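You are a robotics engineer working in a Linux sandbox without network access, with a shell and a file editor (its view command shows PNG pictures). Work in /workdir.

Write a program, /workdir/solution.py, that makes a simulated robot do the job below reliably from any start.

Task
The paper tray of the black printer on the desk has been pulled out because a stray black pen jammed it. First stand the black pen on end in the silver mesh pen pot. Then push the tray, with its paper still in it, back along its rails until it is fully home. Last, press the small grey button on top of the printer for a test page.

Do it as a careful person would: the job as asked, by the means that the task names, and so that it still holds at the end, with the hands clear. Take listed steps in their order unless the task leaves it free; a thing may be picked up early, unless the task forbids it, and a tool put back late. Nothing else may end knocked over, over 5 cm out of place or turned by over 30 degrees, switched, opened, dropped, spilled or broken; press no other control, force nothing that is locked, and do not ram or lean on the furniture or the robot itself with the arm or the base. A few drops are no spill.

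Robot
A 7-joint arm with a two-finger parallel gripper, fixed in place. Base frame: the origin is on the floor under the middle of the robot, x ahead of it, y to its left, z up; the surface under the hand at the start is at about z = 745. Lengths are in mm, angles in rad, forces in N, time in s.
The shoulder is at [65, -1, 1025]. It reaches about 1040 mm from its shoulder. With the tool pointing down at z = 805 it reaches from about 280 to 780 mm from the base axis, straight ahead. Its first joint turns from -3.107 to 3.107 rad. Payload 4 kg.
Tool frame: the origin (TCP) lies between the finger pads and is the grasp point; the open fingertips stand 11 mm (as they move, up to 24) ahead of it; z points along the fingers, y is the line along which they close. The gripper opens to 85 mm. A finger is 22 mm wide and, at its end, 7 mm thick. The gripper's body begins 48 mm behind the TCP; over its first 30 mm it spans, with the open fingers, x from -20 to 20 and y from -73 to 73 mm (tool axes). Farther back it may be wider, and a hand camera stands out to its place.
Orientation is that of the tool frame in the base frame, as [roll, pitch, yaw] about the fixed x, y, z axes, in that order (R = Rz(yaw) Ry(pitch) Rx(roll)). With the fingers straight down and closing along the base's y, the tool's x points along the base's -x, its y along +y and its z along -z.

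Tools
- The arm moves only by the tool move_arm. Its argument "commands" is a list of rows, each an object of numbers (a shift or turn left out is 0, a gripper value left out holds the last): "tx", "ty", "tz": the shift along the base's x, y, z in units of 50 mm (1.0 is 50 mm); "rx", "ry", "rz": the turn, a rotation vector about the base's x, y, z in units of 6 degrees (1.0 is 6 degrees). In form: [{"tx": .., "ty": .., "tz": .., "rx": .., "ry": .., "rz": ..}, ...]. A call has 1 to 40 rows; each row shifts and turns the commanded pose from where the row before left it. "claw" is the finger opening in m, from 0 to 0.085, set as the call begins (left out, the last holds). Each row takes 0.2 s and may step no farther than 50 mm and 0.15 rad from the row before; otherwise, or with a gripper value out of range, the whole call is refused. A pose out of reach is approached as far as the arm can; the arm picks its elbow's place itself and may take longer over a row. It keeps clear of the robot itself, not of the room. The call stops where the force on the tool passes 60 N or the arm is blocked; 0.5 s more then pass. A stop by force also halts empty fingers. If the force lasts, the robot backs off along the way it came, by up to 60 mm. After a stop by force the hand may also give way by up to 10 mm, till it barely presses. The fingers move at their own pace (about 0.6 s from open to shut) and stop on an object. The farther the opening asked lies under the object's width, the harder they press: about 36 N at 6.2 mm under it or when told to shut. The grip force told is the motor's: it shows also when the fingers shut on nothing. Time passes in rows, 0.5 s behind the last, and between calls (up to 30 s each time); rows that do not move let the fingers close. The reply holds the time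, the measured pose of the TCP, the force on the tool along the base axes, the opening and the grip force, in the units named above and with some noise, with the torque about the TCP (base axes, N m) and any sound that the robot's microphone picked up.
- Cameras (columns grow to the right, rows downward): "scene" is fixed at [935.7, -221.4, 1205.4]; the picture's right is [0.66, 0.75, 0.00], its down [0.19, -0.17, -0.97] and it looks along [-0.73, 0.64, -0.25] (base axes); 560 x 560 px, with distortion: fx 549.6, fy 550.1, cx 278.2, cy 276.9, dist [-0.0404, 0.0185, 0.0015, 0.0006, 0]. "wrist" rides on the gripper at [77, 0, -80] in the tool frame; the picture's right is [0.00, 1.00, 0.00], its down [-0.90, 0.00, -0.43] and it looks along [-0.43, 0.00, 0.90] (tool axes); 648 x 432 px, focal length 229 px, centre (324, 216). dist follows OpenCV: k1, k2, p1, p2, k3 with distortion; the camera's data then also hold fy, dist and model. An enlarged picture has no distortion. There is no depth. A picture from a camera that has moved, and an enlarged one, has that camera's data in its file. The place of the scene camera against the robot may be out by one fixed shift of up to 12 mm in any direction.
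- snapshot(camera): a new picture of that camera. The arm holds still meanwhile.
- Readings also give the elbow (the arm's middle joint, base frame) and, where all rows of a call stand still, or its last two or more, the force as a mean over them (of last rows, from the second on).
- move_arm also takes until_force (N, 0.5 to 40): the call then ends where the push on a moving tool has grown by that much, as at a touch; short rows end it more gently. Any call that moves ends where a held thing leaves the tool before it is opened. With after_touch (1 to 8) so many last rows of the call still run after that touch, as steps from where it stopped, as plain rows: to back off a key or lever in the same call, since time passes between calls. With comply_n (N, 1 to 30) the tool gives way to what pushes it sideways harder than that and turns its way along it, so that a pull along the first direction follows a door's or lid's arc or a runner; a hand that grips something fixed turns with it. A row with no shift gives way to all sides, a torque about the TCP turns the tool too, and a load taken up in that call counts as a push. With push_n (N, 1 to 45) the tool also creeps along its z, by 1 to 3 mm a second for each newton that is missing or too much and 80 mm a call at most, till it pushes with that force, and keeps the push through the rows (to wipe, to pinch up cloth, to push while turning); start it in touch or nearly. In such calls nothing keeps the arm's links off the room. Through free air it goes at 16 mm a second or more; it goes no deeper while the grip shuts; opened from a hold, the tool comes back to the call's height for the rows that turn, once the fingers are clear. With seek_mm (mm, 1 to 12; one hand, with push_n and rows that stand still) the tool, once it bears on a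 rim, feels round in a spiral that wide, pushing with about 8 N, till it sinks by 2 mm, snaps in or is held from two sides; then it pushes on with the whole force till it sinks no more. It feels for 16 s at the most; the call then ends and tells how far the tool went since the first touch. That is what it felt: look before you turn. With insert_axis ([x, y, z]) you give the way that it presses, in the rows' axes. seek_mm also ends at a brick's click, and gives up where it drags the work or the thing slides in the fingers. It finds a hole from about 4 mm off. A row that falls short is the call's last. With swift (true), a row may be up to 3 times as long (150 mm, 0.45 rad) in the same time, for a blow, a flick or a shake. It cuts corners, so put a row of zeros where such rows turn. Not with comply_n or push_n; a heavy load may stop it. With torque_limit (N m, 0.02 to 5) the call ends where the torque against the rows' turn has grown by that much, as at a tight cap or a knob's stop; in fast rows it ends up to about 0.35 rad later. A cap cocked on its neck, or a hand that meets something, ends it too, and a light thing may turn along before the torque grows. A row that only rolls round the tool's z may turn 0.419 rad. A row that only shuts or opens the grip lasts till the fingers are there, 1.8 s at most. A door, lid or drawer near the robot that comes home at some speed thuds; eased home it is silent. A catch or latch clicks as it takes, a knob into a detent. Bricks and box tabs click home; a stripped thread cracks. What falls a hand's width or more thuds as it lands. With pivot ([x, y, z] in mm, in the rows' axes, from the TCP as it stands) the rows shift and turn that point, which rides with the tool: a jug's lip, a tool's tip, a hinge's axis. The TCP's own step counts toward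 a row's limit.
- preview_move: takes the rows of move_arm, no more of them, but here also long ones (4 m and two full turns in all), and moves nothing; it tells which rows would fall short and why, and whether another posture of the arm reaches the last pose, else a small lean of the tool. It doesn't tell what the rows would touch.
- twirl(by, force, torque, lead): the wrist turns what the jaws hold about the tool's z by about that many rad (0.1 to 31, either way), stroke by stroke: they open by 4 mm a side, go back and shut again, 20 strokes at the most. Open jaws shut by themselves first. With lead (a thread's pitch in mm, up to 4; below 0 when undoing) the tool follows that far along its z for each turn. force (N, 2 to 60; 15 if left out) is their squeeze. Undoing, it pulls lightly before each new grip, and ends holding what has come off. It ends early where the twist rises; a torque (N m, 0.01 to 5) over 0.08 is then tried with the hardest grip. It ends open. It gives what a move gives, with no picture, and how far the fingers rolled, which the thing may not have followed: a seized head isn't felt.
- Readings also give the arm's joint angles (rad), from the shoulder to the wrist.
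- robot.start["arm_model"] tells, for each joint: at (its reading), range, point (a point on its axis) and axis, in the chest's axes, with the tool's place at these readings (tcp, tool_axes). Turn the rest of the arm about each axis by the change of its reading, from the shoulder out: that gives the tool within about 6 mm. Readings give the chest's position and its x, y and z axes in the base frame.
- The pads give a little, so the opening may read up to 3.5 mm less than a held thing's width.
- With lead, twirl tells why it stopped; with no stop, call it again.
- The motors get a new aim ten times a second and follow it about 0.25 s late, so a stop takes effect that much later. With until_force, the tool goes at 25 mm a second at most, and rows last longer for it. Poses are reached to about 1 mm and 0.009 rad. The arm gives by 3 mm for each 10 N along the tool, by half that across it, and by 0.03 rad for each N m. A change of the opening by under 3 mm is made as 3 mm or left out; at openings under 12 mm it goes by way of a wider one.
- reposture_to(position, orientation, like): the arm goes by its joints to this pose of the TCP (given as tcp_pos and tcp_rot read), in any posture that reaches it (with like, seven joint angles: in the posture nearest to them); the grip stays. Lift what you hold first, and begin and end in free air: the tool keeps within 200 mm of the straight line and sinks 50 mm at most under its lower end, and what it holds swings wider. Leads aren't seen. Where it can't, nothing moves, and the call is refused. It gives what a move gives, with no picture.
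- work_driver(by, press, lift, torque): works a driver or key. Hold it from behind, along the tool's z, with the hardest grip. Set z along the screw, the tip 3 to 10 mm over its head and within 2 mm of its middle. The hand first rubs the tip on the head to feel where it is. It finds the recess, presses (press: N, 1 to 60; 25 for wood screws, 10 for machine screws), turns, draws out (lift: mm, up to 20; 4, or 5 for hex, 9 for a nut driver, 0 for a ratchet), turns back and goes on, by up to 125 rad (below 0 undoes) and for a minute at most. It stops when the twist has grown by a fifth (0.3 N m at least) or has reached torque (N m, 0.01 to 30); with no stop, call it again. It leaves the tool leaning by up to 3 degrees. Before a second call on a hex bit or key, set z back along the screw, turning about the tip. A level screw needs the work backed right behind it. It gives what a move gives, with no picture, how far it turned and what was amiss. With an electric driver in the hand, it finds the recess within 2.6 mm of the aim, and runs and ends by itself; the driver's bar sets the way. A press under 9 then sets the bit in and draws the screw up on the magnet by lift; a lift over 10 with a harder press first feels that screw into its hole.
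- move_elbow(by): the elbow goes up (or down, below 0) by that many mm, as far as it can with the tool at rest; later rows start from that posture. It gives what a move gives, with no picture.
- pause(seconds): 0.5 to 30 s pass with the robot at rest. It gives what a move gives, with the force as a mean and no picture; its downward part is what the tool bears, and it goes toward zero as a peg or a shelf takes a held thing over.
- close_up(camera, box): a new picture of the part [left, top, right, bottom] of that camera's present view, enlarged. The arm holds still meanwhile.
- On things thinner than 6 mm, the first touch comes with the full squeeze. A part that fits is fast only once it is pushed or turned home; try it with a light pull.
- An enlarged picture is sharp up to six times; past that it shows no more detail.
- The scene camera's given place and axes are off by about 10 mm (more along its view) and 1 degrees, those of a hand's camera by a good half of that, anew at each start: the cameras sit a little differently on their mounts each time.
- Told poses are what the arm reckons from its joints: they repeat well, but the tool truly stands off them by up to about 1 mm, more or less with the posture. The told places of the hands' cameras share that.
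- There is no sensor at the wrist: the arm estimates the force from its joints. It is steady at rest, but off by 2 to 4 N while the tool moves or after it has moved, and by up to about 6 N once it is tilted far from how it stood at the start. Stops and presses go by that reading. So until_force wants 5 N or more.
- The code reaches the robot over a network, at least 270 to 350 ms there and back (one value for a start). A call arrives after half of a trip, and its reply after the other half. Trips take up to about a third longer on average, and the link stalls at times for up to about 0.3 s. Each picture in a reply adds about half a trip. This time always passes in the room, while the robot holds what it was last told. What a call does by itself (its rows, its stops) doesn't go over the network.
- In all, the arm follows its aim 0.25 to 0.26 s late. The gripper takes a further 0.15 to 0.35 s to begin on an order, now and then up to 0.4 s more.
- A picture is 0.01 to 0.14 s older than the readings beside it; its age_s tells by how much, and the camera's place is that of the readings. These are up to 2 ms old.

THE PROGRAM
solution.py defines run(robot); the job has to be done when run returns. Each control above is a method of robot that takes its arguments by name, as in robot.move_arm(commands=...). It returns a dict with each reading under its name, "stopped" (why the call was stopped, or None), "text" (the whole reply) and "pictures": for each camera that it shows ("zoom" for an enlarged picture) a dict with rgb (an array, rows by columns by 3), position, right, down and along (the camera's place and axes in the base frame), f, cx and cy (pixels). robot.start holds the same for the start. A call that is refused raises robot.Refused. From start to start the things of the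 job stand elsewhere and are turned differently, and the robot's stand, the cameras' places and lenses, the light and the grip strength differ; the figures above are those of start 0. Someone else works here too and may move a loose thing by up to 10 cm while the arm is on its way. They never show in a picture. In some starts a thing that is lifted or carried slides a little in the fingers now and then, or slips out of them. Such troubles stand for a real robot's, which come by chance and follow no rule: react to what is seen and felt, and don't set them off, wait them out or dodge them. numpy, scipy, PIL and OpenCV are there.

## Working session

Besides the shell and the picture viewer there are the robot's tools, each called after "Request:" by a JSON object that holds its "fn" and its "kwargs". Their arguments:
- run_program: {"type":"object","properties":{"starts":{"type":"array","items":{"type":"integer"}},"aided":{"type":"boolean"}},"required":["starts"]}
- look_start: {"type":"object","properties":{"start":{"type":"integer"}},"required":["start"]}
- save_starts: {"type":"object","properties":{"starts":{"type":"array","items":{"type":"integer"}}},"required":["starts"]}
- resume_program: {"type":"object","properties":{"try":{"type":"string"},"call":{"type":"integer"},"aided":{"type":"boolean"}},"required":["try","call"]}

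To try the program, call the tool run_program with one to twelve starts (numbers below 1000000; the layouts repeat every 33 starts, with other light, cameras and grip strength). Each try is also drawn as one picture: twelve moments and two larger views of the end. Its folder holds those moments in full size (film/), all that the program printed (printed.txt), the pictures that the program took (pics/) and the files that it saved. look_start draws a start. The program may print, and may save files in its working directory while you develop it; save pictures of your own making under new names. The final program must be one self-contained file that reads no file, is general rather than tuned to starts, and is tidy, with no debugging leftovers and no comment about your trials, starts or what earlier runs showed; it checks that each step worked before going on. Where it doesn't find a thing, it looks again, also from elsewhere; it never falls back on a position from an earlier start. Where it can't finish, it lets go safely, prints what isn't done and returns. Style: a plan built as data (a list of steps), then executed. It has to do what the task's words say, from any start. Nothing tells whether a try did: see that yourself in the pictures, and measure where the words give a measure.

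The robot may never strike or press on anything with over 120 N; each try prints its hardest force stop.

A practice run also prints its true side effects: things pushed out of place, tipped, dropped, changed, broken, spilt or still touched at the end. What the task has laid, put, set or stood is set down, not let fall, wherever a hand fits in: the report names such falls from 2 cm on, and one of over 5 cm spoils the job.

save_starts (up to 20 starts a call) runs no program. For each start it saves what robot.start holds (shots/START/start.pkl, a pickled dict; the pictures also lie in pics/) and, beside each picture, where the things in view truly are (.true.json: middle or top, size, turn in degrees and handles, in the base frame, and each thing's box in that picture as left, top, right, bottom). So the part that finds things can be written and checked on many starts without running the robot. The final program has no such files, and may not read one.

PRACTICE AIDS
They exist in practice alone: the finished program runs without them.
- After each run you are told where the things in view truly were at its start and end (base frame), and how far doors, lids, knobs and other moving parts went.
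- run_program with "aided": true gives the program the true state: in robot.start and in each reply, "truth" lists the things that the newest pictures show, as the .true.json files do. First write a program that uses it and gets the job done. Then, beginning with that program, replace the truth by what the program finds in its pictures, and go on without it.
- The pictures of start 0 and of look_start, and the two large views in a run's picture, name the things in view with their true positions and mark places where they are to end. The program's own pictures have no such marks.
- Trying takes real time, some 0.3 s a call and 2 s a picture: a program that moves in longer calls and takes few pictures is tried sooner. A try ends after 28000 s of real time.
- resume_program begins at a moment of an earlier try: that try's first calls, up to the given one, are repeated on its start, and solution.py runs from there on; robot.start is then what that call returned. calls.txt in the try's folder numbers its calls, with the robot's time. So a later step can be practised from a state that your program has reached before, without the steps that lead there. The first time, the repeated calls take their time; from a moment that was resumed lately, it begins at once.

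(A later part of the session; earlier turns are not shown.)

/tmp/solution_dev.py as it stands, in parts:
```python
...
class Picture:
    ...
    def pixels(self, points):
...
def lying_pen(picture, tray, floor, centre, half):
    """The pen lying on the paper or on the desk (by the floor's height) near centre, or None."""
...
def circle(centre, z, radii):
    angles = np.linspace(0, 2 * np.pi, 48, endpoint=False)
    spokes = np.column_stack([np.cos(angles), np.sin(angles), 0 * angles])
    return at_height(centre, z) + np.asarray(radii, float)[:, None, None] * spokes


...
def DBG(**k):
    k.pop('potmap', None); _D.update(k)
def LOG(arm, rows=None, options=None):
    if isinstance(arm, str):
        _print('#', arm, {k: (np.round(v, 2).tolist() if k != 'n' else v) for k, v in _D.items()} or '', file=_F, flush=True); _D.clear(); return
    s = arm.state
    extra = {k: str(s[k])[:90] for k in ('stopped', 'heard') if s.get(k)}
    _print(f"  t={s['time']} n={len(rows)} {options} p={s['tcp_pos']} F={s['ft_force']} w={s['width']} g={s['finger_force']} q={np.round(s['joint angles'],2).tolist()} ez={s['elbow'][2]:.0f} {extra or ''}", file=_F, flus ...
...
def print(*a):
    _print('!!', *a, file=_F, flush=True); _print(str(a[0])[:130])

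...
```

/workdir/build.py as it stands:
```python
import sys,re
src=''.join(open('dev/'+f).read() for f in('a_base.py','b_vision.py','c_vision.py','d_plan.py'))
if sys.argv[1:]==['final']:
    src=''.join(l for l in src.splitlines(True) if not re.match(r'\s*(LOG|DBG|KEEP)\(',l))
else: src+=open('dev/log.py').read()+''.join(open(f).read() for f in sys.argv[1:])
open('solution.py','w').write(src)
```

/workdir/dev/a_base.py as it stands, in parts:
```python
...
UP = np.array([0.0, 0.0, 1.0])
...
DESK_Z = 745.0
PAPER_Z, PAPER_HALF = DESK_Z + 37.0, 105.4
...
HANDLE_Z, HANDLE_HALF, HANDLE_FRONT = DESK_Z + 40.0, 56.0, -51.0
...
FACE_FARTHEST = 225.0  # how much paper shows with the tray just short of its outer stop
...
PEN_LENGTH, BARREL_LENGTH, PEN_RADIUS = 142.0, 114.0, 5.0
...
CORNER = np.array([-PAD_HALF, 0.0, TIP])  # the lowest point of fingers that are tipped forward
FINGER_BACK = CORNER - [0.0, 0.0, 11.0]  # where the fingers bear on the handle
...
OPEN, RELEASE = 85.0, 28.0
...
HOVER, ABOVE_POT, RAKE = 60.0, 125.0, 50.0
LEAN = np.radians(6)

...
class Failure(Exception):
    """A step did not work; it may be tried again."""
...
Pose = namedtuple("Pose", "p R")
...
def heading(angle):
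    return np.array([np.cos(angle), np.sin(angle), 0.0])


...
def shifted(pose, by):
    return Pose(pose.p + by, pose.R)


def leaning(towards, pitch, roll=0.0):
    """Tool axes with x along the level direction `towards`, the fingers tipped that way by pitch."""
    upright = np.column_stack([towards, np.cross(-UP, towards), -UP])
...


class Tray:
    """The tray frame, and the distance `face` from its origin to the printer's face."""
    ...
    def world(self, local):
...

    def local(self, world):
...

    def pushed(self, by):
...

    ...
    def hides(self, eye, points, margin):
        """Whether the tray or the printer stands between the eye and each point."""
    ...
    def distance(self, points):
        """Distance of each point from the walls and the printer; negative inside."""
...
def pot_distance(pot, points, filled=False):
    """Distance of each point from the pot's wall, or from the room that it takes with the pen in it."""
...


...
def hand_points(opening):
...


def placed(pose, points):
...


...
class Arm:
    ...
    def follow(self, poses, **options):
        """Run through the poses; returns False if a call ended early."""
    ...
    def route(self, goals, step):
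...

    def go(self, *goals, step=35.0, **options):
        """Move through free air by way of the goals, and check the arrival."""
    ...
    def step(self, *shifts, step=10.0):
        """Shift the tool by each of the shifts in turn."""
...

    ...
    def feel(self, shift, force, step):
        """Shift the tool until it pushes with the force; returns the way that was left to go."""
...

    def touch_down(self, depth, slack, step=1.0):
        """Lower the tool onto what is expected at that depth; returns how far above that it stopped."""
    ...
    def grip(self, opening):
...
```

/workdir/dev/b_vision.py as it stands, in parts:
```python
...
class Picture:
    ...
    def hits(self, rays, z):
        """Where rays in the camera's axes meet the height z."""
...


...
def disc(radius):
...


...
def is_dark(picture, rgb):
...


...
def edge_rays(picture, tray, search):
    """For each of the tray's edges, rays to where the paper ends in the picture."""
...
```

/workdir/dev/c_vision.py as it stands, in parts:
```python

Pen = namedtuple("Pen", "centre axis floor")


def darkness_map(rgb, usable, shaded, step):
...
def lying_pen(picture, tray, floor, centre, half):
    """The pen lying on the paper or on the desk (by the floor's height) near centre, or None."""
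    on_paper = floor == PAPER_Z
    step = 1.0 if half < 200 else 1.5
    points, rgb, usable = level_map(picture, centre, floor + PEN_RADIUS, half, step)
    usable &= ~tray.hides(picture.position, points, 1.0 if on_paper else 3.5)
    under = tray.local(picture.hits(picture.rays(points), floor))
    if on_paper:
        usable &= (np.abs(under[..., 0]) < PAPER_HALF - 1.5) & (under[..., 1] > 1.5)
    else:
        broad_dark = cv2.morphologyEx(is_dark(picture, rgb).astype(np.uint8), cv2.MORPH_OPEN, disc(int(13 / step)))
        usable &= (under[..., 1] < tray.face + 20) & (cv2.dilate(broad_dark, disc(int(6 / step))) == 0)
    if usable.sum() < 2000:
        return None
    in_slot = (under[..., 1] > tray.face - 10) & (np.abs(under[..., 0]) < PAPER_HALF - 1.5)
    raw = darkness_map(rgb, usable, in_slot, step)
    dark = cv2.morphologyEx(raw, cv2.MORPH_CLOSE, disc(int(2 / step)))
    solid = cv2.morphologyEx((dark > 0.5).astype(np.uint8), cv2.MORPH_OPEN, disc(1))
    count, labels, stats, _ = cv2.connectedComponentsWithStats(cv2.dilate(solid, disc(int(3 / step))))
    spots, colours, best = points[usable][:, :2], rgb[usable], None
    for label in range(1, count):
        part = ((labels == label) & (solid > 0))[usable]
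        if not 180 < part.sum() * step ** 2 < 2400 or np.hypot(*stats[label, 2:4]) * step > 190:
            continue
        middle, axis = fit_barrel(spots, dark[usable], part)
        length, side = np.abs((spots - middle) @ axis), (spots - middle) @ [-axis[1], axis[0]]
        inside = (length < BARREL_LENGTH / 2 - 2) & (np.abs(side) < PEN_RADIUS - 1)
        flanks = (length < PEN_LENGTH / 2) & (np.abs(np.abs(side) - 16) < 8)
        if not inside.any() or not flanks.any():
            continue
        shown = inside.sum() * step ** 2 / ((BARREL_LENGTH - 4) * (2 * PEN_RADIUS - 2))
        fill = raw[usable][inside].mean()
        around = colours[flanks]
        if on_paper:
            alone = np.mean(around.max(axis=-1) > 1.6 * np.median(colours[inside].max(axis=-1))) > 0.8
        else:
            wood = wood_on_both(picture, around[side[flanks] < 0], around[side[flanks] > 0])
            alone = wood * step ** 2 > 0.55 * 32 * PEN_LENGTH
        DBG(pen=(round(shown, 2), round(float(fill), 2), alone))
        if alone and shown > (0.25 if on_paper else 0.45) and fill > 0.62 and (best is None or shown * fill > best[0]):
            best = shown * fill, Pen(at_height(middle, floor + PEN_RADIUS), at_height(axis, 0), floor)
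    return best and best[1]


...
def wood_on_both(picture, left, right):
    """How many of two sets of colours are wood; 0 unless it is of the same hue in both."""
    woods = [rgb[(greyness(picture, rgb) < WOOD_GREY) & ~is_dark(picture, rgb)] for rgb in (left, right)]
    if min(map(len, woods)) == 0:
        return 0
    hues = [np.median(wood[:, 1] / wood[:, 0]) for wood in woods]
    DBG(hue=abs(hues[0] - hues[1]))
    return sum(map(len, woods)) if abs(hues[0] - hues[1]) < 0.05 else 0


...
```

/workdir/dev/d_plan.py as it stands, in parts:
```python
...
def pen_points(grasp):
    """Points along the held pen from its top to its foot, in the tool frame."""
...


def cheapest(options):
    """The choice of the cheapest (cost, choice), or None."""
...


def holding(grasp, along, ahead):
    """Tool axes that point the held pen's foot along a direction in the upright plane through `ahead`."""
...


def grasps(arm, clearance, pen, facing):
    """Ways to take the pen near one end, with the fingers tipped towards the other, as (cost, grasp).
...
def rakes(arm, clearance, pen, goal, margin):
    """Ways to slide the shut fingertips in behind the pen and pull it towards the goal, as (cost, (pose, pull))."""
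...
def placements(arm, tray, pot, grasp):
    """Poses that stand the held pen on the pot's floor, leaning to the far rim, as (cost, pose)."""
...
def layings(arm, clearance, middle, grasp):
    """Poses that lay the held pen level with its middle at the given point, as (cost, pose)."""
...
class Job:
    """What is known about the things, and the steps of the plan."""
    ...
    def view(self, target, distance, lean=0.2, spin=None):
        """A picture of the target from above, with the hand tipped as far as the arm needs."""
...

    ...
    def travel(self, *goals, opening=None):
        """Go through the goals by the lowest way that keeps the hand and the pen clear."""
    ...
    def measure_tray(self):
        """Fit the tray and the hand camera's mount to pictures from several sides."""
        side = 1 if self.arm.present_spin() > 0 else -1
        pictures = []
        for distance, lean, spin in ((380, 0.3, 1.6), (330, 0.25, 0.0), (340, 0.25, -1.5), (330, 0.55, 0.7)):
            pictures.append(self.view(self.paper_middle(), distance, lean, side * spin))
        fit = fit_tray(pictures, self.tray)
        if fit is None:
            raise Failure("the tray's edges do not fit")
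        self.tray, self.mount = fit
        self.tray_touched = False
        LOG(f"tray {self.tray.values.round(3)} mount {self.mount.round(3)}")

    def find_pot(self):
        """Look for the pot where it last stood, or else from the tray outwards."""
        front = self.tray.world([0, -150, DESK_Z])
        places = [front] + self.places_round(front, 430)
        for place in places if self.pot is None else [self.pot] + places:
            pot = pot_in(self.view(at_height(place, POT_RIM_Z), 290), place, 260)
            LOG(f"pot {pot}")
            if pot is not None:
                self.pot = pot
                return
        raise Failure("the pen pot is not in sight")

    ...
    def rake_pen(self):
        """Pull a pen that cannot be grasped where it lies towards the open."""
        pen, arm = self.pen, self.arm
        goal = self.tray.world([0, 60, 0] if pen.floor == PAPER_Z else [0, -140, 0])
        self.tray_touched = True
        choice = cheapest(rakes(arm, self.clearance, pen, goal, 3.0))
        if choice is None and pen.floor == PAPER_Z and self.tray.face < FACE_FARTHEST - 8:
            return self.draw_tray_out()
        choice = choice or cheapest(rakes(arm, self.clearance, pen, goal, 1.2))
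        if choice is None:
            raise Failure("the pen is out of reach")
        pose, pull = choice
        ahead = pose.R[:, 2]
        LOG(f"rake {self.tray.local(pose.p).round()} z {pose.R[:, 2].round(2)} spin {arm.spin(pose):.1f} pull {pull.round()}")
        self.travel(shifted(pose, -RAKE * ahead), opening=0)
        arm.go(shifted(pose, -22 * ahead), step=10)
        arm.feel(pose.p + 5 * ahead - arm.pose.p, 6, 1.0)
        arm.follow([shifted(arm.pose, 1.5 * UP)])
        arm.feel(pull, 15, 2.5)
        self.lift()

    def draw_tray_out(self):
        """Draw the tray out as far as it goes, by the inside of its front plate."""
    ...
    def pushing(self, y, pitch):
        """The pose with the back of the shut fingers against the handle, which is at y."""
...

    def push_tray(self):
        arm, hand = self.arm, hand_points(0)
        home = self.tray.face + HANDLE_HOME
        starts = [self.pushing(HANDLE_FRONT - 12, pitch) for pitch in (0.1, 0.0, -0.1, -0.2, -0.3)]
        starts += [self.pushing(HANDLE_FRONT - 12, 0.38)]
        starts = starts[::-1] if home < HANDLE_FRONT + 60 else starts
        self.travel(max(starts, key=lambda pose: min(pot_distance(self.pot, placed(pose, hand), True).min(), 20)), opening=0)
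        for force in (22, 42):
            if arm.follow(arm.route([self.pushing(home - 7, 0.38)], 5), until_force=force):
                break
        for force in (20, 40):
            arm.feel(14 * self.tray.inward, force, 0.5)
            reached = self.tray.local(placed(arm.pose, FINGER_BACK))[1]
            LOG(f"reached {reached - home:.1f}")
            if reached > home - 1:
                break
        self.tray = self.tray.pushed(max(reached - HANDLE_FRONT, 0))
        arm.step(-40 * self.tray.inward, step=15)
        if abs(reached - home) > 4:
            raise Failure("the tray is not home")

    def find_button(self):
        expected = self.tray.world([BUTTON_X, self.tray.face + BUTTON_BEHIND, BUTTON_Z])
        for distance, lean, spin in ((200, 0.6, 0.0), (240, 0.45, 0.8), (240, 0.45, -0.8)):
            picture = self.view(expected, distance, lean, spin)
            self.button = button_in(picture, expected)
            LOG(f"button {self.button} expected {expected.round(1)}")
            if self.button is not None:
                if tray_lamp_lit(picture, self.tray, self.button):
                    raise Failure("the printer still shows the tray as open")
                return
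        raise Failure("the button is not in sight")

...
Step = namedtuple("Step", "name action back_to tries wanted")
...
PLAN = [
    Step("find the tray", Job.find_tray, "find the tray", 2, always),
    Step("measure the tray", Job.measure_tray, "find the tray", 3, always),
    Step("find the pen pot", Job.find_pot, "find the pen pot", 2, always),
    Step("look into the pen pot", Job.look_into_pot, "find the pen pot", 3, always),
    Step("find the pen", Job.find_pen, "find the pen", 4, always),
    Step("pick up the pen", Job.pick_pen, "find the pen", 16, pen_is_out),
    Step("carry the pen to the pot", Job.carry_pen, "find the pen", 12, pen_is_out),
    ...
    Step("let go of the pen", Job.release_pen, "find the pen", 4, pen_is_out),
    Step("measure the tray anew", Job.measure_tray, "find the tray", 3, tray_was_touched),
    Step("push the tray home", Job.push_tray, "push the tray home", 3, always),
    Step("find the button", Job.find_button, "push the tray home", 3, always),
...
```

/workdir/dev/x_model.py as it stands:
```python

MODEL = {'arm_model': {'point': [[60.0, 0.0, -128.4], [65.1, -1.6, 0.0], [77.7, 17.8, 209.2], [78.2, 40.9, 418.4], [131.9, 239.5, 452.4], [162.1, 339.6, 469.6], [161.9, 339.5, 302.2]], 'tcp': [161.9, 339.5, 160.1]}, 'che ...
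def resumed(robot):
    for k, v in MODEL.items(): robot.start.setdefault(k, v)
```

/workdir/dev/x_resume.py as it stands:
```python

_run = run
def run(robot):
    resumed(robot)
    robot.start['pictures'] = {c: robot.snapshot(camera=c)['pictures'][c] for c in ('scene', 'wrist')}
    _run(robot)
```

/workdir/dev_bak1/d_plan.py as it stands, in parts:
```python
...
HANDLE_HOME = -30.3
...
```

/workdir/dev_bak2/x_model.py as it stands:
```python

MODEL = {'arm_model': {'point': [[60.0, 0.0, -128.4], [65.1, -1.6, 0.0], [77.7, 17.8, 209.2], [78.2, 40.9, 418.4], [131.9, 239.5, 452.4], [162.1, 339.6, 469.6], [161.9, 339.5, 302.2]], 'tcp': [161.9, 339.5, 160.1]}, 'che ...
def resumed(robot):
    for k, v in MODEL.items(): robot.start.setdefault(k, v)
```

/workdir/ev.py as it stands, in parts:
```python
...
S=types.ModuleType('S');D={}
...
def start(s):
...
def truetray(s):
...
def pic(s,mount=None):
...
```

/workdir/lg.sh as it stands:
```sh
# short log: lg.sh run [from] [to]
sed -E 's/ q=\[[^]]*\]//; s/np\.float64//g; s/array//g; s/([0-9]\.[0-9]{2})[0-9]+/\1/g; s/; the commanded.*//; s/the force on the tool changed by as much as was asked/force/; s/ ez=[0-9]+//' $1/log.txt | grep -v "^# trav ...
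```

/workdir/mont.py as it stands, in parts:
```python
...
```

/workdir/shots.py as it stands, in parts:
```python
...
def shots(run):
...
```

```bash
cd /workdir && bash lg.sh runs/021_start24 | grep -v "^# \(pen\|seen\|==\)" | head -48 | cut -c1-150; echo; bash lg.sh runs/022_start30 | grep -E "^(@.*(hover|lower)|# (rake|grasp|left|entered)|!!)" | cut -c1-150; python shots.py 3 520 12,13,14,15,16,17 runs/021_start24
```

```text
  t=149.8 n=12 {} p=[327.3, 556.0, 984.3] F=[0.7, 0.6, -1.1] w=28.0 g=0.0 
@ 7 find_pen w=28.0 pen [364.0, 729.0, 786.0] 12.0 54 pot [350.0, 250.0, 794.0]
  t=157.2 n=24 {'claw': 0.0} p=[389.3, 540.8, 856.9] F=[0.8, 0.6, -0.2] w=0.0 g=33.3 
  t=159.0 n=5 {} p=[388.3, 539.4, 815.8] F=[0.4, -1.8, -0.2] w=0.0 g=33.9 
  t=164.4 n=23 {'until_force': 35} p=[388.9, 507.3, 815.4] F=[1.6, 4.9, -2.2] w=0.0 g=32.1 
# drawn out to 224.0 
  t=166.7 n=7 {} p=[388.7, 511.2, 876.0] F=[-0.6, 2.1, -1.2] w=0.0 g=33.8 
  t=167.7 n=1 {} p=[389.5, 513.3, 875.1] F=[-1.2, 1.8, -0.7] w=0.0 g=33.3 
!! Could not pick up the pen: the pen had to be pulled free first.
  t=170.3 n=9 {} p=[342.8, 596.0, 997.5] F=[0.4, 0.2, -3.8] w=0.0 g=33.8 
@ 8 find_pen w=0.0 pen [364.0, 710.0, 786.0] 12.0 54 pot [350.0, 250.0, 794.0]
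# rake [-85. 203. 808.] z [-0.15  0.7  -0.7 ] spin 1.9 pull [ 10. -49.   0.] 
  t=173.9 n=0 {'settle': 0.57} p=[342.5, 595.8, 998.4] F=[-0.3, 0.1, -1.9] w=0.0 g=33.2 
  t=182.8 n=40 {'claw': 0.0} p=[319.3, 658.2, 887.6] F=[1.7, 1.1, -1.6] w=0.0 g=33.4 
  t=185.4 n=9 {'claw': 0.0} p=[314.5, 671.0, 842.8] F=[3.1, 1.8, -1.5] w=0.0 g=34.0 
  t=186.4 n=1 {} p=[314.1, 670.5, 843.2] F=[2.4, 2.8, -1.4] w=0.0 g=34.3 
  t=188.1 n=3 {} p=[308.2, 688.8, 821.5] F=[1.8, 0.0, -2.6] w=0.0 g=33.7 
  t=189.1 n=1 {} p=[309.1, 690.0, 824.6] F=[2.2, 2.8, -1.9] w=0.0 g=33.6 
  t=195.5 n=28 {'until_force': 6} p=[307.4, 709.2, 806.4] F=[2.6, -1.2, -0.7] w=0.0 g=31.7 
  t=196.5 n=1 {} p=[307.1, 709.6, 806.4] F=[3.5, -0.7, -1.4] w=0.0 g=34.0 
  t=201.5 n=21 {'until_force': 15} p=[316.2, 661.7, 806.8] F=[0.7, 2.4, -0.6] w=0.0 g=31.1 
  t=204.3 n=10 {} p=[317.4, 660.9, 866.5] F=[2.6, 0.6, -4.0] w=0.0 g=33.8 
!! Could not pick up the pen: the pen had to be pulled free first.
  t=208.4 n=16 {} p=[403.5, 550.9, 994.0] F=[-0.6, 0.9, -1.4] w=0.0 g=34.0 
@ 9 find_pen w=0.0 pen [373.0, 671.0, 786.0] 13.0 54 pot [350.0, 250.0, 794.0]
# grasp open 28 along [ 0.82 -0.    0.57] length 116.0 z [ 0.54  0.2  -0.82] 
  t=218.6 n=40 {'claw': 0.02} p=[326.2, 651.9, 877.0] F=[2.0, 0.8, -1.3] w=28.0 g=0.2 
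  t=220.0 n=3 {'claw': 0.02} p=[321.2, 657.7, 871.2] F=[0.2, 0.0, -1.5] w=28.0 g=0.1 
  t=221.1 n=1 {} p=[322.3, 658.5, 870.2] F=[1.8, -0.1, -2.0] w=28.0 g=0.0 
@ 10 pick_pen_hover_over_pen w=28.0 pen [373.0, 671.0, 786.0] 13.0 54 pot [350.0, 250.0, 794.0]
# off -0.8 along -1.4 turn -0.00 
  t=223.3 n=4 {} p=[320.8, 660.0, 824.2] F=[0.3, 3.4, -0.5] w=28.0 g=0.1 
  t=228.0 n=20 {'until_force': 5} p=[320.9, 659.6, 809.2] F=[0.0, 0.3, 0.9] w=28.0 g=0.1 {'stopped': 'stopped in row 19: force
# above -1.0 
  t=229.0 n=1 {} p=[320.9, 659.6, 810.0] F=[0.6, -0.1, -0.5] w=28.0 g=0.2 
  t=231.0 n=0 {'claw': 0} p=[320.3, 660.2, 811.9] F=[-0.2, 0.6, 2.9] w=10.0 g=41.3 
  t=233.4 n=8 {} p=[320.3, 650.1, 870.6] F=[1.0, 0.3, -1.9] w=10.0 g=41.9 
  t=234.4 n=1 {} p=[320.2, 651.7, 871.6] F=[0.0, 0.6, -1.3] w=10.0 g=41.9 
  t=241.3 n=31 {} p=[349.1, 303.7, 995.9] F=[1.8, 0.5, -2.7] w=0.0 g=33.8 {'stopped': 'stopped in row 30: the held thing left the tool
!! Could not carry the pen to the pot: the arm stopped in row 30: the held thing left the tool.
  t=243.3 n=0 {'claw': 28} p=[349.2, 303.7, 995.8] F=[1.1, 1.1, -2.4] w=28.0 g=0.0 
  t=247.5 n=17 {} p=[325.0, 550.4, 984.5] F=[3.5, 1.8, -1.4] w=28.0 g=0.1 
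@ 11 find_pen w=28.0 pen [306.0, 476.0, 750.0] -20.0 179 pot [350.0, 250.0, 794.0]
  t=251.2 n=11 {} p=[287.9, 239.7, 986.2] F=[-1.4, 1.4, -0.9] w=28.0 g=0.0 
@ 12 look_into_pot w=28.0 pen [306.0, 476.0, 750.0] -20.0 179 pot [350.0, 250.0, 794.0]
# pot [349.53 249.87 745.        ] {'pot': 0.98}
  t=253.4 n=4 {} p=[305.8, 241.9, 1020.0] F=[0.5, 2.8, -2.9] w=28.0 g=0.2 
@ 13 find_pen w=28.0 pen [306.0, 476.0, 750.0] -20.0 179 pot [350.0, 250.0, 794.0]

# rake [-153. -393.  770.] z [-0.48  0.29 -0.83] spin -1.7 pull [ 1. 50. -0.] 
!! Could not pick up the pen: the pen had to be pulled free first.
# grasp open 28 along [-0.71  0.    0.71] length 116.0 z [ 0.6  -0.38 -0.7 ] 
@ 13 pick_pen_hover_over_pen w=28.1 pen [299.0, 145.0, 751.0] 154.0 144 pot [400.0, 200.0, 794.0]
# rake [-131. -376.  768.] z [-0.39  0.6  -0.7 ] spin -1.7 pull [23. 45. -0.] 
!! Could not pick up the pen: the pen had to be pulled free first.
# rake [-132. -314.  770.] z [ 0.14 -0.55 -0.83] spin 1.9 pull [14. 48. -0.] 
!! Could not pick up the pen: the pen had to be pulled free first.
# grasp open 28 along [0.91 0.   0.42] length 116.0 z [ 0.26 -0.33 -0.91] 
@ 20 pick_pen_hover_over_pen w=28.1 pen [332.0, 213.0, 751.0] 128.0 144 pot [400.0, 200.0, 794.0]
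!! Could not pick up the pen: the arm stopped in row 7: the held thing left the tool.
# grasp open 28 along [ 0.91 -0.    0.42] length 116.0 z [ 0.25 -0.34 -0.91] 
@ 24 pick_pen_hover_over_pen w=28.1 pen [329.0, 214.0, 750.0] 127.0 162 pot [400.0, 200.0, 794.0]
!! Could not pick up the pen: the arm stopped in row 7: the held thing left the tool.
# grasp open 28 along [ 0.91 -0.    0.42] length 116.0 z [ 0.23 -0.35 -0.91] 
@ 28 pick_pen_hover_over_pen w=28.1 pen [332.0, 222.0, 751.0] 124.0 60 pot [400.0, 200.0, 794.0]
!! Could not carry the pen to the pot: the arm stopped in row 4: the held thing left the tool.
# grasp open 28 along [ 0.91 -0.    0.42] length 116.0 z [ 0.25 -0.34 -0.91] 
@ 32 pick_pen_hover_over_pen w=28.1 pen [312.0, 212.0, 751.0] 127.0 54 pot [400.0, 200.0, 794.0]
@ 34 lower_pen w=9.2 pen [388.0, 218.0, 902.0] 127.0 86 inhand along -4.0 side -0.5 out -0.8 tilt exp 84 pot [400.0, 200.0, 794.0]
# entered True pot [398.38 202.30 745.        ] 3.6 {'pot': 0.89}
# left -2.8 
@ 35 lower_pen w=9.2 pen [388.0, 217.0, 820.0] 129.0 86 inhand along -3.6 side -0.2 out -1.1 tilt exp 84 pot [400.0, 200.0, 794.0]
```

View /workdir/my/a.png

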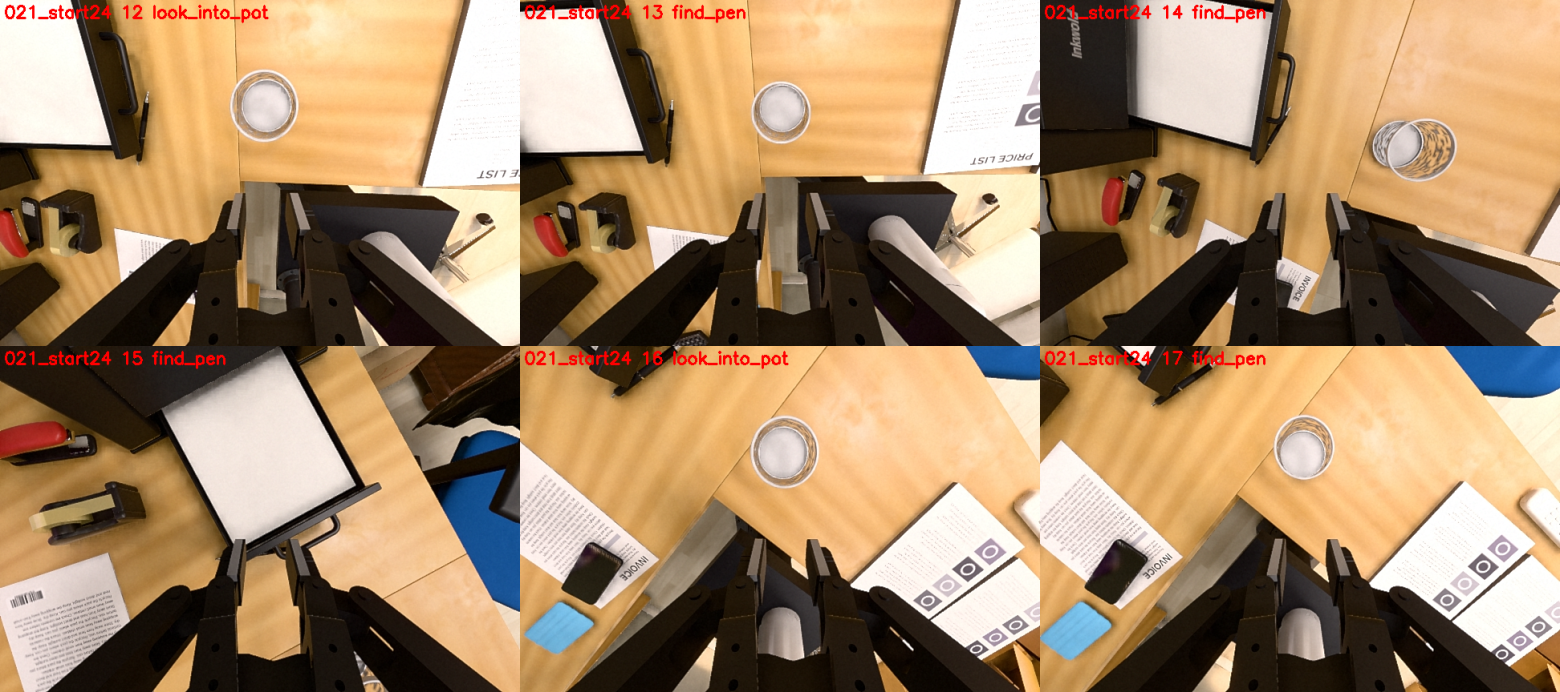

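```bash
cd /workdir && python - <<'E'
p='dev/c_vision.py'; s=open(p).read()
s=s.replace('''    usable &= ~tray.hides(picture.position, points, 1.0 if on_paper else 3.5)
''','''    covered = tray.hides(picture.position, points, 1.0 if on_paper else 3.0)
    usable &= ~covered
''')
s=s.replace('''        broad_dark = cv2.morphologyEx(is_dark(picture, rgb).astype(np.uint8), cv2.MORPH_OPEN, disc(int(13 / step)))
''','''        loose_dark = (is_dark(picture, rgb) & ~covered).astype(np.uint8)
        broad_dark = cv2.morphologyEx(loose_dark, cv2.MORPH_OPEN, disc(int(13 / step)))
''')
a=s.index("        length, side = np.abs((spots - middle) @ axis)"); b=s.index("        DBG(pen=")
s=s[:a]+'''        length, side = np.abs((points[..., :2] - middle) @ axis), (points[..., :2] - middle) @ [-axis[1], axis[0]]
        inside = usable & (length < BARREL_LENGTH / 2 - 2) & (np.abs(side) < PEN_RADIUS - 1)
        flanks = (length < PEN_LENGTH / 2) & (np.abs(np.abs(side) - 16) < 8)
        if not inside.any() or not flanks[usable].any():
            continue
        shown = inside.sum() * step ** 2 / ((BARREL_LENGTH - 4) * (2 * PEN_RADIUS - 2))
        fill = raw[inside].mean()
        if on_paper:
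            alone = np.mean(value[flanks & usable] > 1.6 * np.median(value[inside])) > 0.8
        else:
            wood = wood_on_both(picture, rgb[flanks & usable & (side < 0)], rgb[flanks & usable & (side > 0)])
            alone = wood > 0.3 * flanks.sum() and wood + flanks[covered].sum() > 0.55 * flanks.sum()
'''+s[b:]
s=s.replace("    spots, colours, best = points[usable][:, :2], rgb[usable], None\n","    spots, value, best = points[usable][:, :2], rgb.max(axis=-1), None\n")
s=s.replace('''    if min(map(len, woods)) == 0:
        return 0
''','''    if min(map(len, woods)) < 0.2 * max(map(len, woods)) + 1:
        return sum(map(len, woods))
''')
s=s.replace('''"""How many of two sets of colours are wood; 0 unless it is of the same hue in both."""''','''"""How many of two sets of colours are wood; 0 if both show woods of different hues."""''')
open(p,'w').write(s)

p='dev/b_vision.py'; s=open(p).read()
s=s.replace('''

Pen = namedtuple''','''

Pen = namedtuple''')
s+='''

def tray_slide(picture, tray):
    """How far in from its supposed place the tray is seen, if it is there or farther out; else None."""
    places = tray.local(picture.hits(edge_rays(picture, tray, 32)[2], PAPER_Z))[:, 1]
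    return np.median(places[places < 5]) if np.sum(places < 5) > 6 else None
'''
open(p,'w').write(s)

p='dev/d_plan.py'; s=open(p).read()
s=s.replace('''        self.tray, self.mount = fit
        self.tray_touched = False
''','''        self.tray, self.mount = fit
''')
s=s.replace('''    def find_pot(self):''','''    def track_tray(self):
        """See where along its rails the tray has got to."""
        slide = tray_slide(self.view(self.tray.world([0, 70, PAPER_Z]), 300, 0.0), self.tray)
        LOG(f"slide {slide}")
        if slide is None:
            raise Failure("the paper's front edge is not in sight")
        self.tray, self.tray_touched = self.tray.pushed(slide), False

    def find_pot(self):''')
s=s.replace('''        if choice is None and pen.floor == PAPER_Z and self.tray.face < FACE_FARTHEST - 8:
            return self.draw_tray_out()
''','''        if choice is None and pen.floor == PAPER_Z and self.tray.face < FACE_FARTHEST - 8:
            return self.draw_tray_out()
        if choice is None and pen.floor == DESK_Z and -90 < self.tray.local(pen.centre)[1] < 0 and self.tray.face > 170:
            return self.slide_tray_in(HANDLE_FRONT + 70)
''')
a=s.index("    def push_tray(self):"); b=s.index("    def find_button")
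s=s[:a]+'''    def slide_tray_in(self, goal, home=False):
        """Push the handle to the goal, and firmly against its stop if that is its home; returns how far it got."""
        arm, hand = self.arm, hand_points(0)
        starts = [self.pushing(HANDLE_FRONT - 12, pitch) for pitch in (0.1, 0.0, -0.1, -0.2, -0.3, 0.38)]
        starts = starts[::-1] if self.tray.face < 50 else starts
        self.travel(max(starts, key=lambda pose: min(pot_distance(self.pot, placed(pose, hand), True).min(), 20)), opening=0)
        for force in (22, 42):
            if arm.follow(arm.route([self.pushing(goal - 7, 0.38 if home else 0.0)], 5), until_force=force):
                break
        for force in (20, 40):
            arm.feel(14 * self.tray.inward, force, 0.5)
            reached = self.tray.local(placed(arm.pose, FINGER_BACK))[1]
            LOG(f"reached {reached - goal:.1f}")
            if reached > goal - 1:
                break
        self.tray = self.tray.pushed(max(reached - HANDLE_FRONT, 0))
        arm.step(-40 * self.tray.inward, step=15)
        return reached

    def push_tray(self):
        home = self.tray.face + HANDLE_HOME
        if abs(self.slide_tray_in(home, home=True) - home) > 4:
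            raise Failure("the tray is not home")

'''+s[b:]
s=s.replace('''def slide_tray_in(self, goal, home=False):
        """Push the handle to the goal, and firmly against its stop if that is its home; returns how far it got."""''','''def slide_tray_in(self, goal, pitch_at_goal):
        """Push the handle to the goal and a little beyond, unless it stops there; returns how far it got."""''')
s=s.replace("0.38 if home else 0.0","pitch_at_goal").replace("self.slide_tray_in(home, home=True)","self.slide_tray_in(home, 0.38)").replace("self.slide_tray_in(HANDLE_FRONT + 70)","self.slide_tray_in(HANDLE_FRONT + 60, 0.0)")
s=s.replace('''    Step("measure the tray anew", Job.measure_tray, "find the tray", 3, tray_was_touched),
''','')
s=s.replace('''    Step("find the pen", Job.find_pen, "find the pen", 4, always),
    Step("pick up the pen", Job.pick_pen, "find the pen", 16, pen_is_out),''','''    Step("see where the tray is", Job.track_tray, "find the tray", 3, tray_was_touched),
    Step("find the pen", Job.find_pen, "find the pen", 4, always),
    Step("pick up the pen", Job.pick_pen, "see where the tray is", 16, pen_is_out),''')
open(p,'w').write(s)
E
python build.py; cat e10.py | head -40; cat e11.py | head -40
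```

```text
from ev import *
tr=lambda s,n:next((t for t in s['truth'] or [] if t['name']==n),None)
for r in sys.argv[1:]:
    o=[]
    for k,s in enumerate(shots(r)):
        if s['tray'] is None or s['pot'] is None: continue
        p=pic(s,s['mount']);t=S.Tray(*s['tray']);q=tr(s,'pen')
        if s['grasp'] and 5<s['width']<16:
            g=S.Grasp(None,*s['grasp']);v=S.pen_has_shifted(p,S.pen_points(g)[-1],g.along)
            o.append(f"{k}:{s['name'][:5]} {v} m{D['missing']} c{D['clear']:.1f} w{D['width']}")
        elif q and s['name'] in('find_pen','pick_pen','pick_pen_hover_over_pen'):
            c=np.array(q['centre'],float);fl=782. if c[2]>770 else 745.
            pen=S.lying_pen(p,t,fl,c,150)
            o.append(f"{k}:"+('None' if pen is None else '%.0f'%np.linalg.norm(pen.centre-c)))
    print(r[5:],' '.join(o))
# desk pen detector on every saved picture: hits and false alarms
from ev import *
from multiprocessing import Pool
tr=lambda s,n:next((t for t in s['truth'] or [] if t['name']==n),None)
def one(r):
    o=[];n=0
    if not os.path.exists(r+'/shots.pkl'): return ''
    for k,s in enumerate(shots(r)):
        if s.get('tray') is None or s.get('pot') is None or 5<s['width']<16: continue
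        p=pic(s,s['mount']);t=S.Tray(*s['tray']);q=tr(s,'pen')
        if p.axes[2,2]>-0.6: continue
        c=q and np.array(q['centre'],float);desk=q and c[2]<765
        for place in(s['pot'],S.at_height((t.world([0,95,0])+s['pot'])/2,745)):
            D.clear();pen=S.lying_pen(p,t,745.,place,330);n+=1
            if pen is not None: o.append(f"{k}:"+('%.0f'%np.linalg.norm(pen.centre-c) if desk else f"FP{t.local(pen.centre)[:2].round()}"+('inpot' if q and c[2]>800 else '')))
            elif desk: o.append(f'{k}:miss')
    return f"{r[5:]} n={n} "+' '.join(o)
if __name__=='__main__':
    for l in Pool(os.cpu_count()).map(one,sys.argv[1:]): 
        if l: print(l)
```

```bash
cd /workdir && nproc; timeout 570 python e11.py runs/012_* runs/013_* runs/015_* runs/018_* runs/021_* runs/022_* | cut -c1-420; rm -f log.txt
```

```text
2
012_start16 n=8 
012_start17 n=14 
012_start2 n=8 
012_start20 n=12 
012_start24 n=36 
012_start26 n=10 
012_start27 n=8 
012_start29 n=16 8:4 8:4 9:6 9:6 10:6 10:6 11:5 11:5
012_start30 n=100 9:miss 9:miss 10:5 10:5 11:5 11:4 12:miss 12:miss 13:miss 13:miss 14:4 14:4 15:4 15:4 16:miss 16:miss 17:miss 17:miss 18:4 18:5 19:4 19:4 20:miss 20:miss 21:miss 21:miss 22:5 22:4 23:4 23:4 24:miss 24:miss 25:miss 25:miss 26:4 26:4 27:4 27:4 28:miss 28:miss 29:miss 29:miss 30:4 30:5 31:3 31:4 32:miss 32:miss 33:miss 33:miss 34:4 34:4 35:4 35:5 36:miss 36:miss 37:miss 37:miss 38:4 38:4 39:5 39:4 40:m
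012_start9 n=24 
013_start17 n=14 
013_start24 n=10 
013_start30 n=8 
013_start9 n=8 
015_start10 n=10 
015_start12 n=14 
015_start13 n=10 13:FP[  -8. -314.]inpot
015_start14 n=16 
015_start15 n=10 
015_start19 n=10 
015_start29 n=10 
015_start9 n=10 
018_start11 n=12 
018_start12 n=14 
018_start21 n=16 
018_start22 n=16 
021_start24 n=106 11:miss 11:miss 12:4 12:4 13:3 13:3 14:miss 14:miss 15:miss 15:miss 16:4 16:4 17:4 17:4 18:miss 18:miss 19:miss 19:miss 20:4 20:4 21:miss 21:miss 22:miss 22:miss 23:miss 23:miss 24:4 24:4 25:miss 25:miss 26:miss 26:miss 27:miss 27:miss 28:4 28:4 29:3 29:3 30:miss 30:miss 31:miss 31:miss 32:4 32:4 33:miss 33:miss 34:miss 34:miss 35:miss 35:miss 36:3 36:4 37:miss 37:miss 38:miss 38:miss 39:miss 39:mis
022_start30 n=64 6:4 6:5 7:miss 7:miss 8:5 8:4 9:5 9:4 10:miss 10:miss 11:4 11:4 12:3 12:3 14:miss 14:miss 15:4 15:4 16:4 16:4 17:285 17:miss 18:4 18:4 19:5 19:5 20:6 20:6 21:miss 21:miss 22:4 22:4 23:4 23:4 24:5 24:5 25:miss 25:miss 26:4 26:4 27:5 27:5 28:6 28:5 29:miss 29:miss 30:3 30:4 31:4 31:4 32:5 32:5 39:FP[ -51. -323.]inpot 39:FP[ -52. -330.]inpot
```

```bash
cd /workdir && python - <<'E'
from ev import *
import cv2
s=shots('runs/022_start30')[17];p=pic(s,s['mount']);t=S.Tray(*s['tray'])
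pen=S.lying_pen(p,t,745.,s['pot'],330);print(s['name'],t.local(pen.centre),pen.axis,D)
im=s['pic']['rgb'].copy()
for q in p.pixels(pen.centre+np.array([[-57],[57]])*pen.axis): cv2.circle(im,tuple(q.astype(int).tolist()),4,(255,0,0),1)
cv2.imwrite('my/b.png',im[...,::-1])
E
rm -f log.txt
```

```text
find_pen [-127.77   20.51  750.  ] [0.07 1.   0.  ] {'pen': (np.float64(0.49), 0.86, np.True_), 'hue': np.float32(0.006834507)}
```

View /workdir/my/b.png

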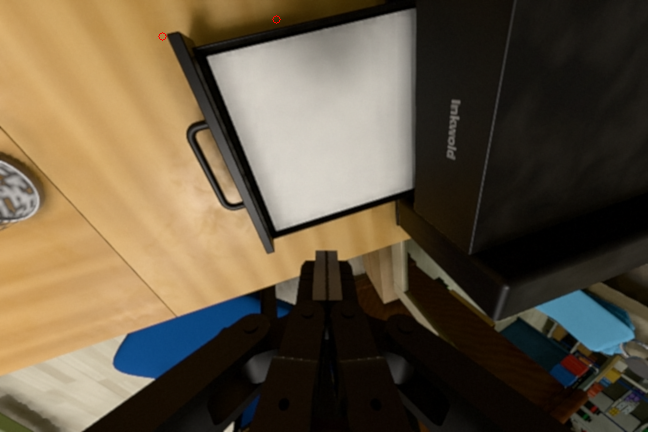

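```bash
cd /workdir && python - <<'E'
p='dev/c_vision.py'; s=open(p).read()
s=s.replace("        DBG(pen=","        DBG(ratio=np.median(value[inside]) / np.percentile(value[flanks & usable], 70))\n        DBG(pen=")
open(p,'w').write(s)
E
python build.py; python - <<'E'
from ev import *
for r,ks in(('022_start30',(6,12,17,20,28)),('021_start24',(12,13,16,17,20)),('012_start29',(8,9,10,11)),('012_start30',(10,11,14))):
    SS=shots('runs/'+r);o=r
    for k in ks:
        s=SS[k];p=pic(s,s['mount']);t=S.Tray(*s['tray']);seen=[]
        S.DBG=lambda **kw:(seen.append(kw))
        pen=S.lying_pen(p,t,745.,s['pot'],330)
        rs=[a['ratio'] for a,b in zip(seen,seen[1:]) if 'ratio' in a and b['pen'][2] and b['pen'][1]>.62 and b['pen'][0]>.45]
        o+=f' {k}:{np.round(rs,2)}'
    print(o)
E
rm -f log.txt
```

```text
022_start30 6:[0.27] 12:[0.24] 17:[0.43] 20:[0.21] 28:[0.23]
021_start24 12:[0.16] 13:[0.17] 16:[0.16] 17:[0.16] 20:[0.16]
012_start29 8:[0.18] 9:[0.27] 10:[0.28] 11:[0.19]
012_start30 10:[0.26] 11:[0.27] 14:[0.28]
```

```bash
cd /workdir && python - <<'E'
p='dev/c_vision.py'; s=open(p).read()
s=s.replace("        DBG(ratio=np.median(value[inside]) / np.percentile(value[flanks & usable], 70))\n","")
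s=s.replace("""            alone = wood > 0.3 * flanks.sum() and wood + flanks[covered].sum() > 0.55 * flanks.sum()
""","""            black = np.median(value[inside]) < 0.37 * np.percentile(value[flanks & usable], 70)
            alone = wood + black * min(flanks[covered].sum(), wood) > 0.55 * 32 * PEN_LENGTH / step ** 2
""")
open(p,'w').write(s)
E
python build.py dev/x_model.py dev/x_resume.py; grep -n "" runs/021_start24/calls.txt | awk '$2>236 && $2<250'
```

```text
97:97 241.3 s move_arm
98:98 243.3 s move_arm
99:99 247.5 s move_arm
100:100 247.8 s snapshot
```

Request:
{"fn": "resume_program", "kwargs": {"try": "021_start24", "call": 100, "aided": true}}

```text
start 24: the program ran to its end; ended at 387 s after 55 calls; force stops 0; side effects: none; picture: runs/023_start24/film.png
truly, at the start (base frame, mm): pen middle [382.0, 687.0, 787.0], turned 15.0 degrees; pen pot middle [350.0, 250.0, 794.0], turned 90.0 degrees; laser printer paper tray middle [390.0, 621.0, 774.0], slid to 220.0 (shut 0.0, open 246.0); laser printer print button middle [233.0, 775.0, 964.0], slid to -0.0 (shut 0.0, open 3.0)
truly, at the end (base frame, mm): pen middle [352.0, 245.0, 807.0], turned 87.0 degrees; pen pot middle [350.0, 250.0, 794.0], turned 90.0 degrees; laser printer paper tray middle [390.0, 841.0, 774.0], slid to 0.0 (shut 0.0, open 246.0); laser printer print button middle [233.0, 775.0, 964.0], slid to -0.0 (shut 0.0, open 3.0); tape dispenser middle [100.0, 660.0, 781.0], turned 170.0 degrees; invoice middle [-50.0, 470.0, 746.0], turned 170.0 degrees; computer power button middle [-82.0, 817.0, 1055.0], slid to -0.0 (shut 0.0, open 3.0)
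truly, parts that move: laser printer paper tray slides from 0 (shut) to 246 (open) mm: 220 at the start, -0 to 246.4 on the way, 0 at the end; laser printer print button slides from 0 (shut) to 3 (open) mm: -0 at the start, -0 to 3 on the way, -0 at the end; stapler arm turns from 0 (shut) to 9 (open) degrees: -0 at the start, -0 to -0 on the way, -0 at the end; computer power button slides from 0 (shut) to 3 (open) mm: -0 at the start, -0 to -0 on the way, -0 at the end
The job is done.
```

```bash
cd /workdir && bash lg.sh runs/023_start24 | grep -E "^(@|# (rake|grasp|left|entered|off|above|pen|slide)|!!)" | cut -c1-170; python sm.py runs/023_*; cat > t12.py <<'E'
# planner coverage for pens on the desk
from ev import *
class R: pass
rng=np.random.default_rng(1)
for s in (0,1,4,6):
    d,T=start(s);t=truetray(s);r=R();r.start=d;j=S.Job(r);j.tray=t;j.pot=np.array(T['pen pot']['centre'])
    o=dict(g=0,f=0,r=0,p=0,n=0);bad=[]
    while sum(o.values())<45:
        c=t.world([rng.uniform(-165,130),rng.uniform(-400,-25),750]);a=S.heading(rng.uniform(0,np.pi))
        pts=c+np.linspace(-71,71,15)[:,None]*a
        if t.distance(pts).min()<5 or np.linalg.norm((pts-j.pot)[:,:2],axis=1).min()<45: continue
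        pen=S.Pen(c,a,745.)
        g=S.cheapest(S.grasps(j.arm,j.clearance,pen,1));k='g'
        if g is None: g=S.cheapest(S.grasps(j.arm,j.clearance,pen,-1));k='f'
        if g:
            o[k]+=1
            if not next(S.placements(j.arm,t,j.pot,g),None): bad.append(k+'-noplace')
            if not next(S.layings(j.arm,j.clearance,t.world([0,80,787]),g),None): bad.append(k+'-nolay')
        elif next(S.rakes(j.arm,j.clearance,pen,t.world([0,-140,0]),3),None): o['r']+=1
        elif t.local(c)[1]>-90:o['p']+=1
        else: o['n']+=1;bad.append((t.local(c)[:2].round().tolist(),round(np.linalg.norm((c-j.arm.shoulder)[:2]))))
    print(s,t.local(j.pot)[:2].round(),o,bad,flush=True)
E
python t12.py; rm -f log.txt
```

```text
@ 7 find_pen w=28.0 pen [362.0, 665.0, 787.0] 13.0 18 pot [350.0, 250.0, 794.0]
# pen Pen(centre=([357.74, 665.36, 787.        ]), axis=([0.97 , 0.20, 0.        ]), floor=782.0) local [-33. 165. 787.] 
# grasp open 28 along [ 0.82 -0.    0.57] length 116.0 z [ 0.55  0.19 -0.82] 
@ 8 pick_pen_hover_over_pen w=28.0 pen [362.0, 665.0, 787.0] 13.0 18 pot [350.0, 250.0, 794.0]
# off -1.0 along -0.8 turn 0.00 
# above -1.8 
@ 9 carry_pen w=12.5 pen [335.0, 270.0, 938.0] -31.0 85 inhand along 6.1 side -2.2 out 0.9 tilt exp 84 pot [350.0, 250.0, 794.0]
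@ 10 lower_pen w=12.0 pen [335.0, 271.0, 893.0] -30.0 85 inhand along 5.1 side -2.0 out 0.7 tilt exp 84 pot [350.0, 250.0, 794.0]
# entered True pot [347.62 251.83 745.        ] 2.8 {'pot': 0.91}
# left 6.0 
@ 11 lower_pen w=12.0 pen [335.0, 271.0, 820.0] -27.0 84 inhand along 5.0 side -2.5 out 0.4 tilt exp 84 pot [350.0, 250.0, 794.0]
@ 12 look_into_pot w=28.0 pen [352.0, 245.0, 807.0] 87.0 76 pot [350.0, 250.0, 794.0]
023_start24 t 386.5 off -1.0 ab -1.8 w 12.8 pot 2.8 0.91 left 6.0 st 1.0 home -0.1 rake 0 settle -1.25,0.48 mast 7 
0 [ -40. -276.] {'g': 40, 'f': 2, 'r': 3, 'p': 0, 'n': 0} []
1 [ -40. -276.] {'g': 37, 'f': 4, 'r': 3, 'p': 1, 'n': 0} []
4 [ -40. -276.] {'g': 38, 'f': 1, 'r': 4, 'p': 2, 'n': 0} []
6 [ -40. -276.] {'g': 36, 'f': 2, 'r': 7, 'p': 0, 'n': 0} []
```

```bash
cd /workdir && sed -i 's/^LEAN = np.radians(6)/LEAN = np.radians(10)/' dev/a_base.py && cat > dev/x_trap.py <<'E'

def trap(job):
    if getattr(job, 'trapped', False): return
    job.trapped = True
    arm, tray = job.arm, job.tray
    mid = tray.world([0, -95, DESK_Z + PEN_RADIUS + 1.5])
    poses = [Pose(mid - R @ pen_points(job.grasp).mean(axis=0), R) for R in (holding(job.grasp, a, a) for a in (tray.right, -tray.right))]
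    pose = max(poses, key=arm.ease)
    job.travel(shifted(pose, 100 * UP)); arm.go(shifted(pose, 12 * UP)); arm.touch_down(12, 6); arm.grip(RELEASE); job.grasp = None
    arm.step(80 * UP)
    R = leaning(tray.inward, 0.8)
    push = Pose(tray.world([0, -115, DESK_Z + 2.5]) - R @ CORNER, R)
    job.travel(shifted(push, 60 * UP), opening=0); arm.go(push, step=10); arm.feel(70 * tray.inward, 8, 2.5); arm.step(-60 * tray.inward, 60 * UP)
    raise Failure('staged')
PLAN.insert([s.name for s in PLAN].index('carry the pen to the pot'), Step('stage', trap, 'find the pen', 5, pen_is_out))
E
python build.py dev/x_trap.py
```

```text
(no output)
```

Request:
{"fn": "run_program", "kwargs": {"starts": [0,7], "aided": true}}

```text
start 0: the program ran to its end; ended at 247 s after 93 calls; force stops 0; side effects: none; picture: runs/024_start0/film.png
truly, at the start (base frame, mm): pen middle [455.0, 566.0, 787.0], turned -11.0 degrees; pen pot middle [450.0, 200.0, 794.0], turned 90.0 degrees; laser printer paper tray middle [490.0, 571.0, 774.0], slid to 220.0 (shut 0.0, open 246.0); laser printer print button middle [333.0, 725.0, 964.0], slid to -0.0 (shut 0.0, open 3.0); invoice middle [50.0, 420.0, 746.0], turned 170.0 degrees
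truly, at the end (base frame, mm): pen middle [430.0, 201.0, 818.0], turned -79.0 degrees; pen pot middle [437.0, 176.0, 794.0], turned 80.0 degrees; laser printer paper tray middle [490.0, 791.0, 774.0], slid to 0.0 (shut 0.0, open 246.0); laser printer print button middle [333.0, 725.0, 964.0], slid to -0.0 (shut 0.0, open 3.0); computer power button middle [18.0, 767.0, 1055.0], slid to -0.0 (shut 0.0, open 3.0); tape dispenser middle [200.0, 610.0, 781.0], turned 170.0 degrees; invoice middle [50.0, 420.0, 746.0], turned 170.0 degrees; mobile phone middle [5.0, 342.0, 751.0], turned 90.0 degrees
truly, parts that move: laser printer paper tray slides from 0 (shut) to 246 (open) mm: 220 at the start, -0 to 220 on the way, 0 at the end; laser printer print button slides from 0 (shut) to 3 (open) mm: -0 at the start, -0 to 3 on the way, -0 at the end; stapler arm turns from 0 (shut) to 9 (open) degrees: -0 at the start, -0 to -0 on the way, -0 at the end; computer power button slides from 0 (shut) to 3 (open) mm: -0 at the start, -0 to -0 on the way, -0 at the end
Could not stage: staged.
Could not pick up the pen: the pen had to be pulled free first.
The job is done.

start 7: the program ran to its end; ended at 247 s after 91 calls; force stops 0; side effects: none; picture: runs/024_start7/film.png
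truly, at the start (base frame, mm): pen middle [555.0, -414.0, 787.0], turned -102.0 degrees; pen pot middle [200.0, -350.0, 794.0], turned 0.0 degrees; laser printer paper tray middle [571.0, -390.0, 774.0], slid to 220.0 (shut 0.0, open 246.0); laser printer print button middle [725.0, -233.0, 964.0], slid to -0.0 (shut 0.0, open 3.0)
truly, at the end (base frame, mm): pen middle [217.0, -337.0, 819.0], turned 13.0 degrees; pen pot middle [191.0, -345.0, 794.0], turned -2.0 degrees; laser printer paper tray middle [791.0, -390.0, 774.0], slid to 0.0 (shut 0.0, open 246.0); laser printer print button middle [725.0, -233.0, 964.0], slid to -0.0 (shut 0.0, open 3.0); tape dispenser middle [610.0, -100.0, 781.0], turned 80.0 degrees; stapler arm middle [750.0, -79.0, 786.0], turned to -0.0 degrees (shut 0.0, open 9.0); invoice middle [420.0, 50.0, 746.0], turned 80.0 degrees
truly, parts that move: laser printer paper tray slides from 0 (shut) to 246 (open) mm: 220 at the start, -0 to 220 on the way, 0 at the end; laser printer print button slides from 0 (shut) to 3 (open) mm: -0 at the start, -0 to 3 on the way, -0 at the end; stapler arm turns from 0 (shut) to 9 (open) degrees: -0 at the start, -0 to -0 on the way, -0 at the end; computer power button slides from 0 (shut) to 3 (open) mm: -0 at the start, -0 to -0 on the way, -0 at the end
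Could not stage: staged.
Could not pick up the pen: the pen had to be pulled free first.
The job is done.
```

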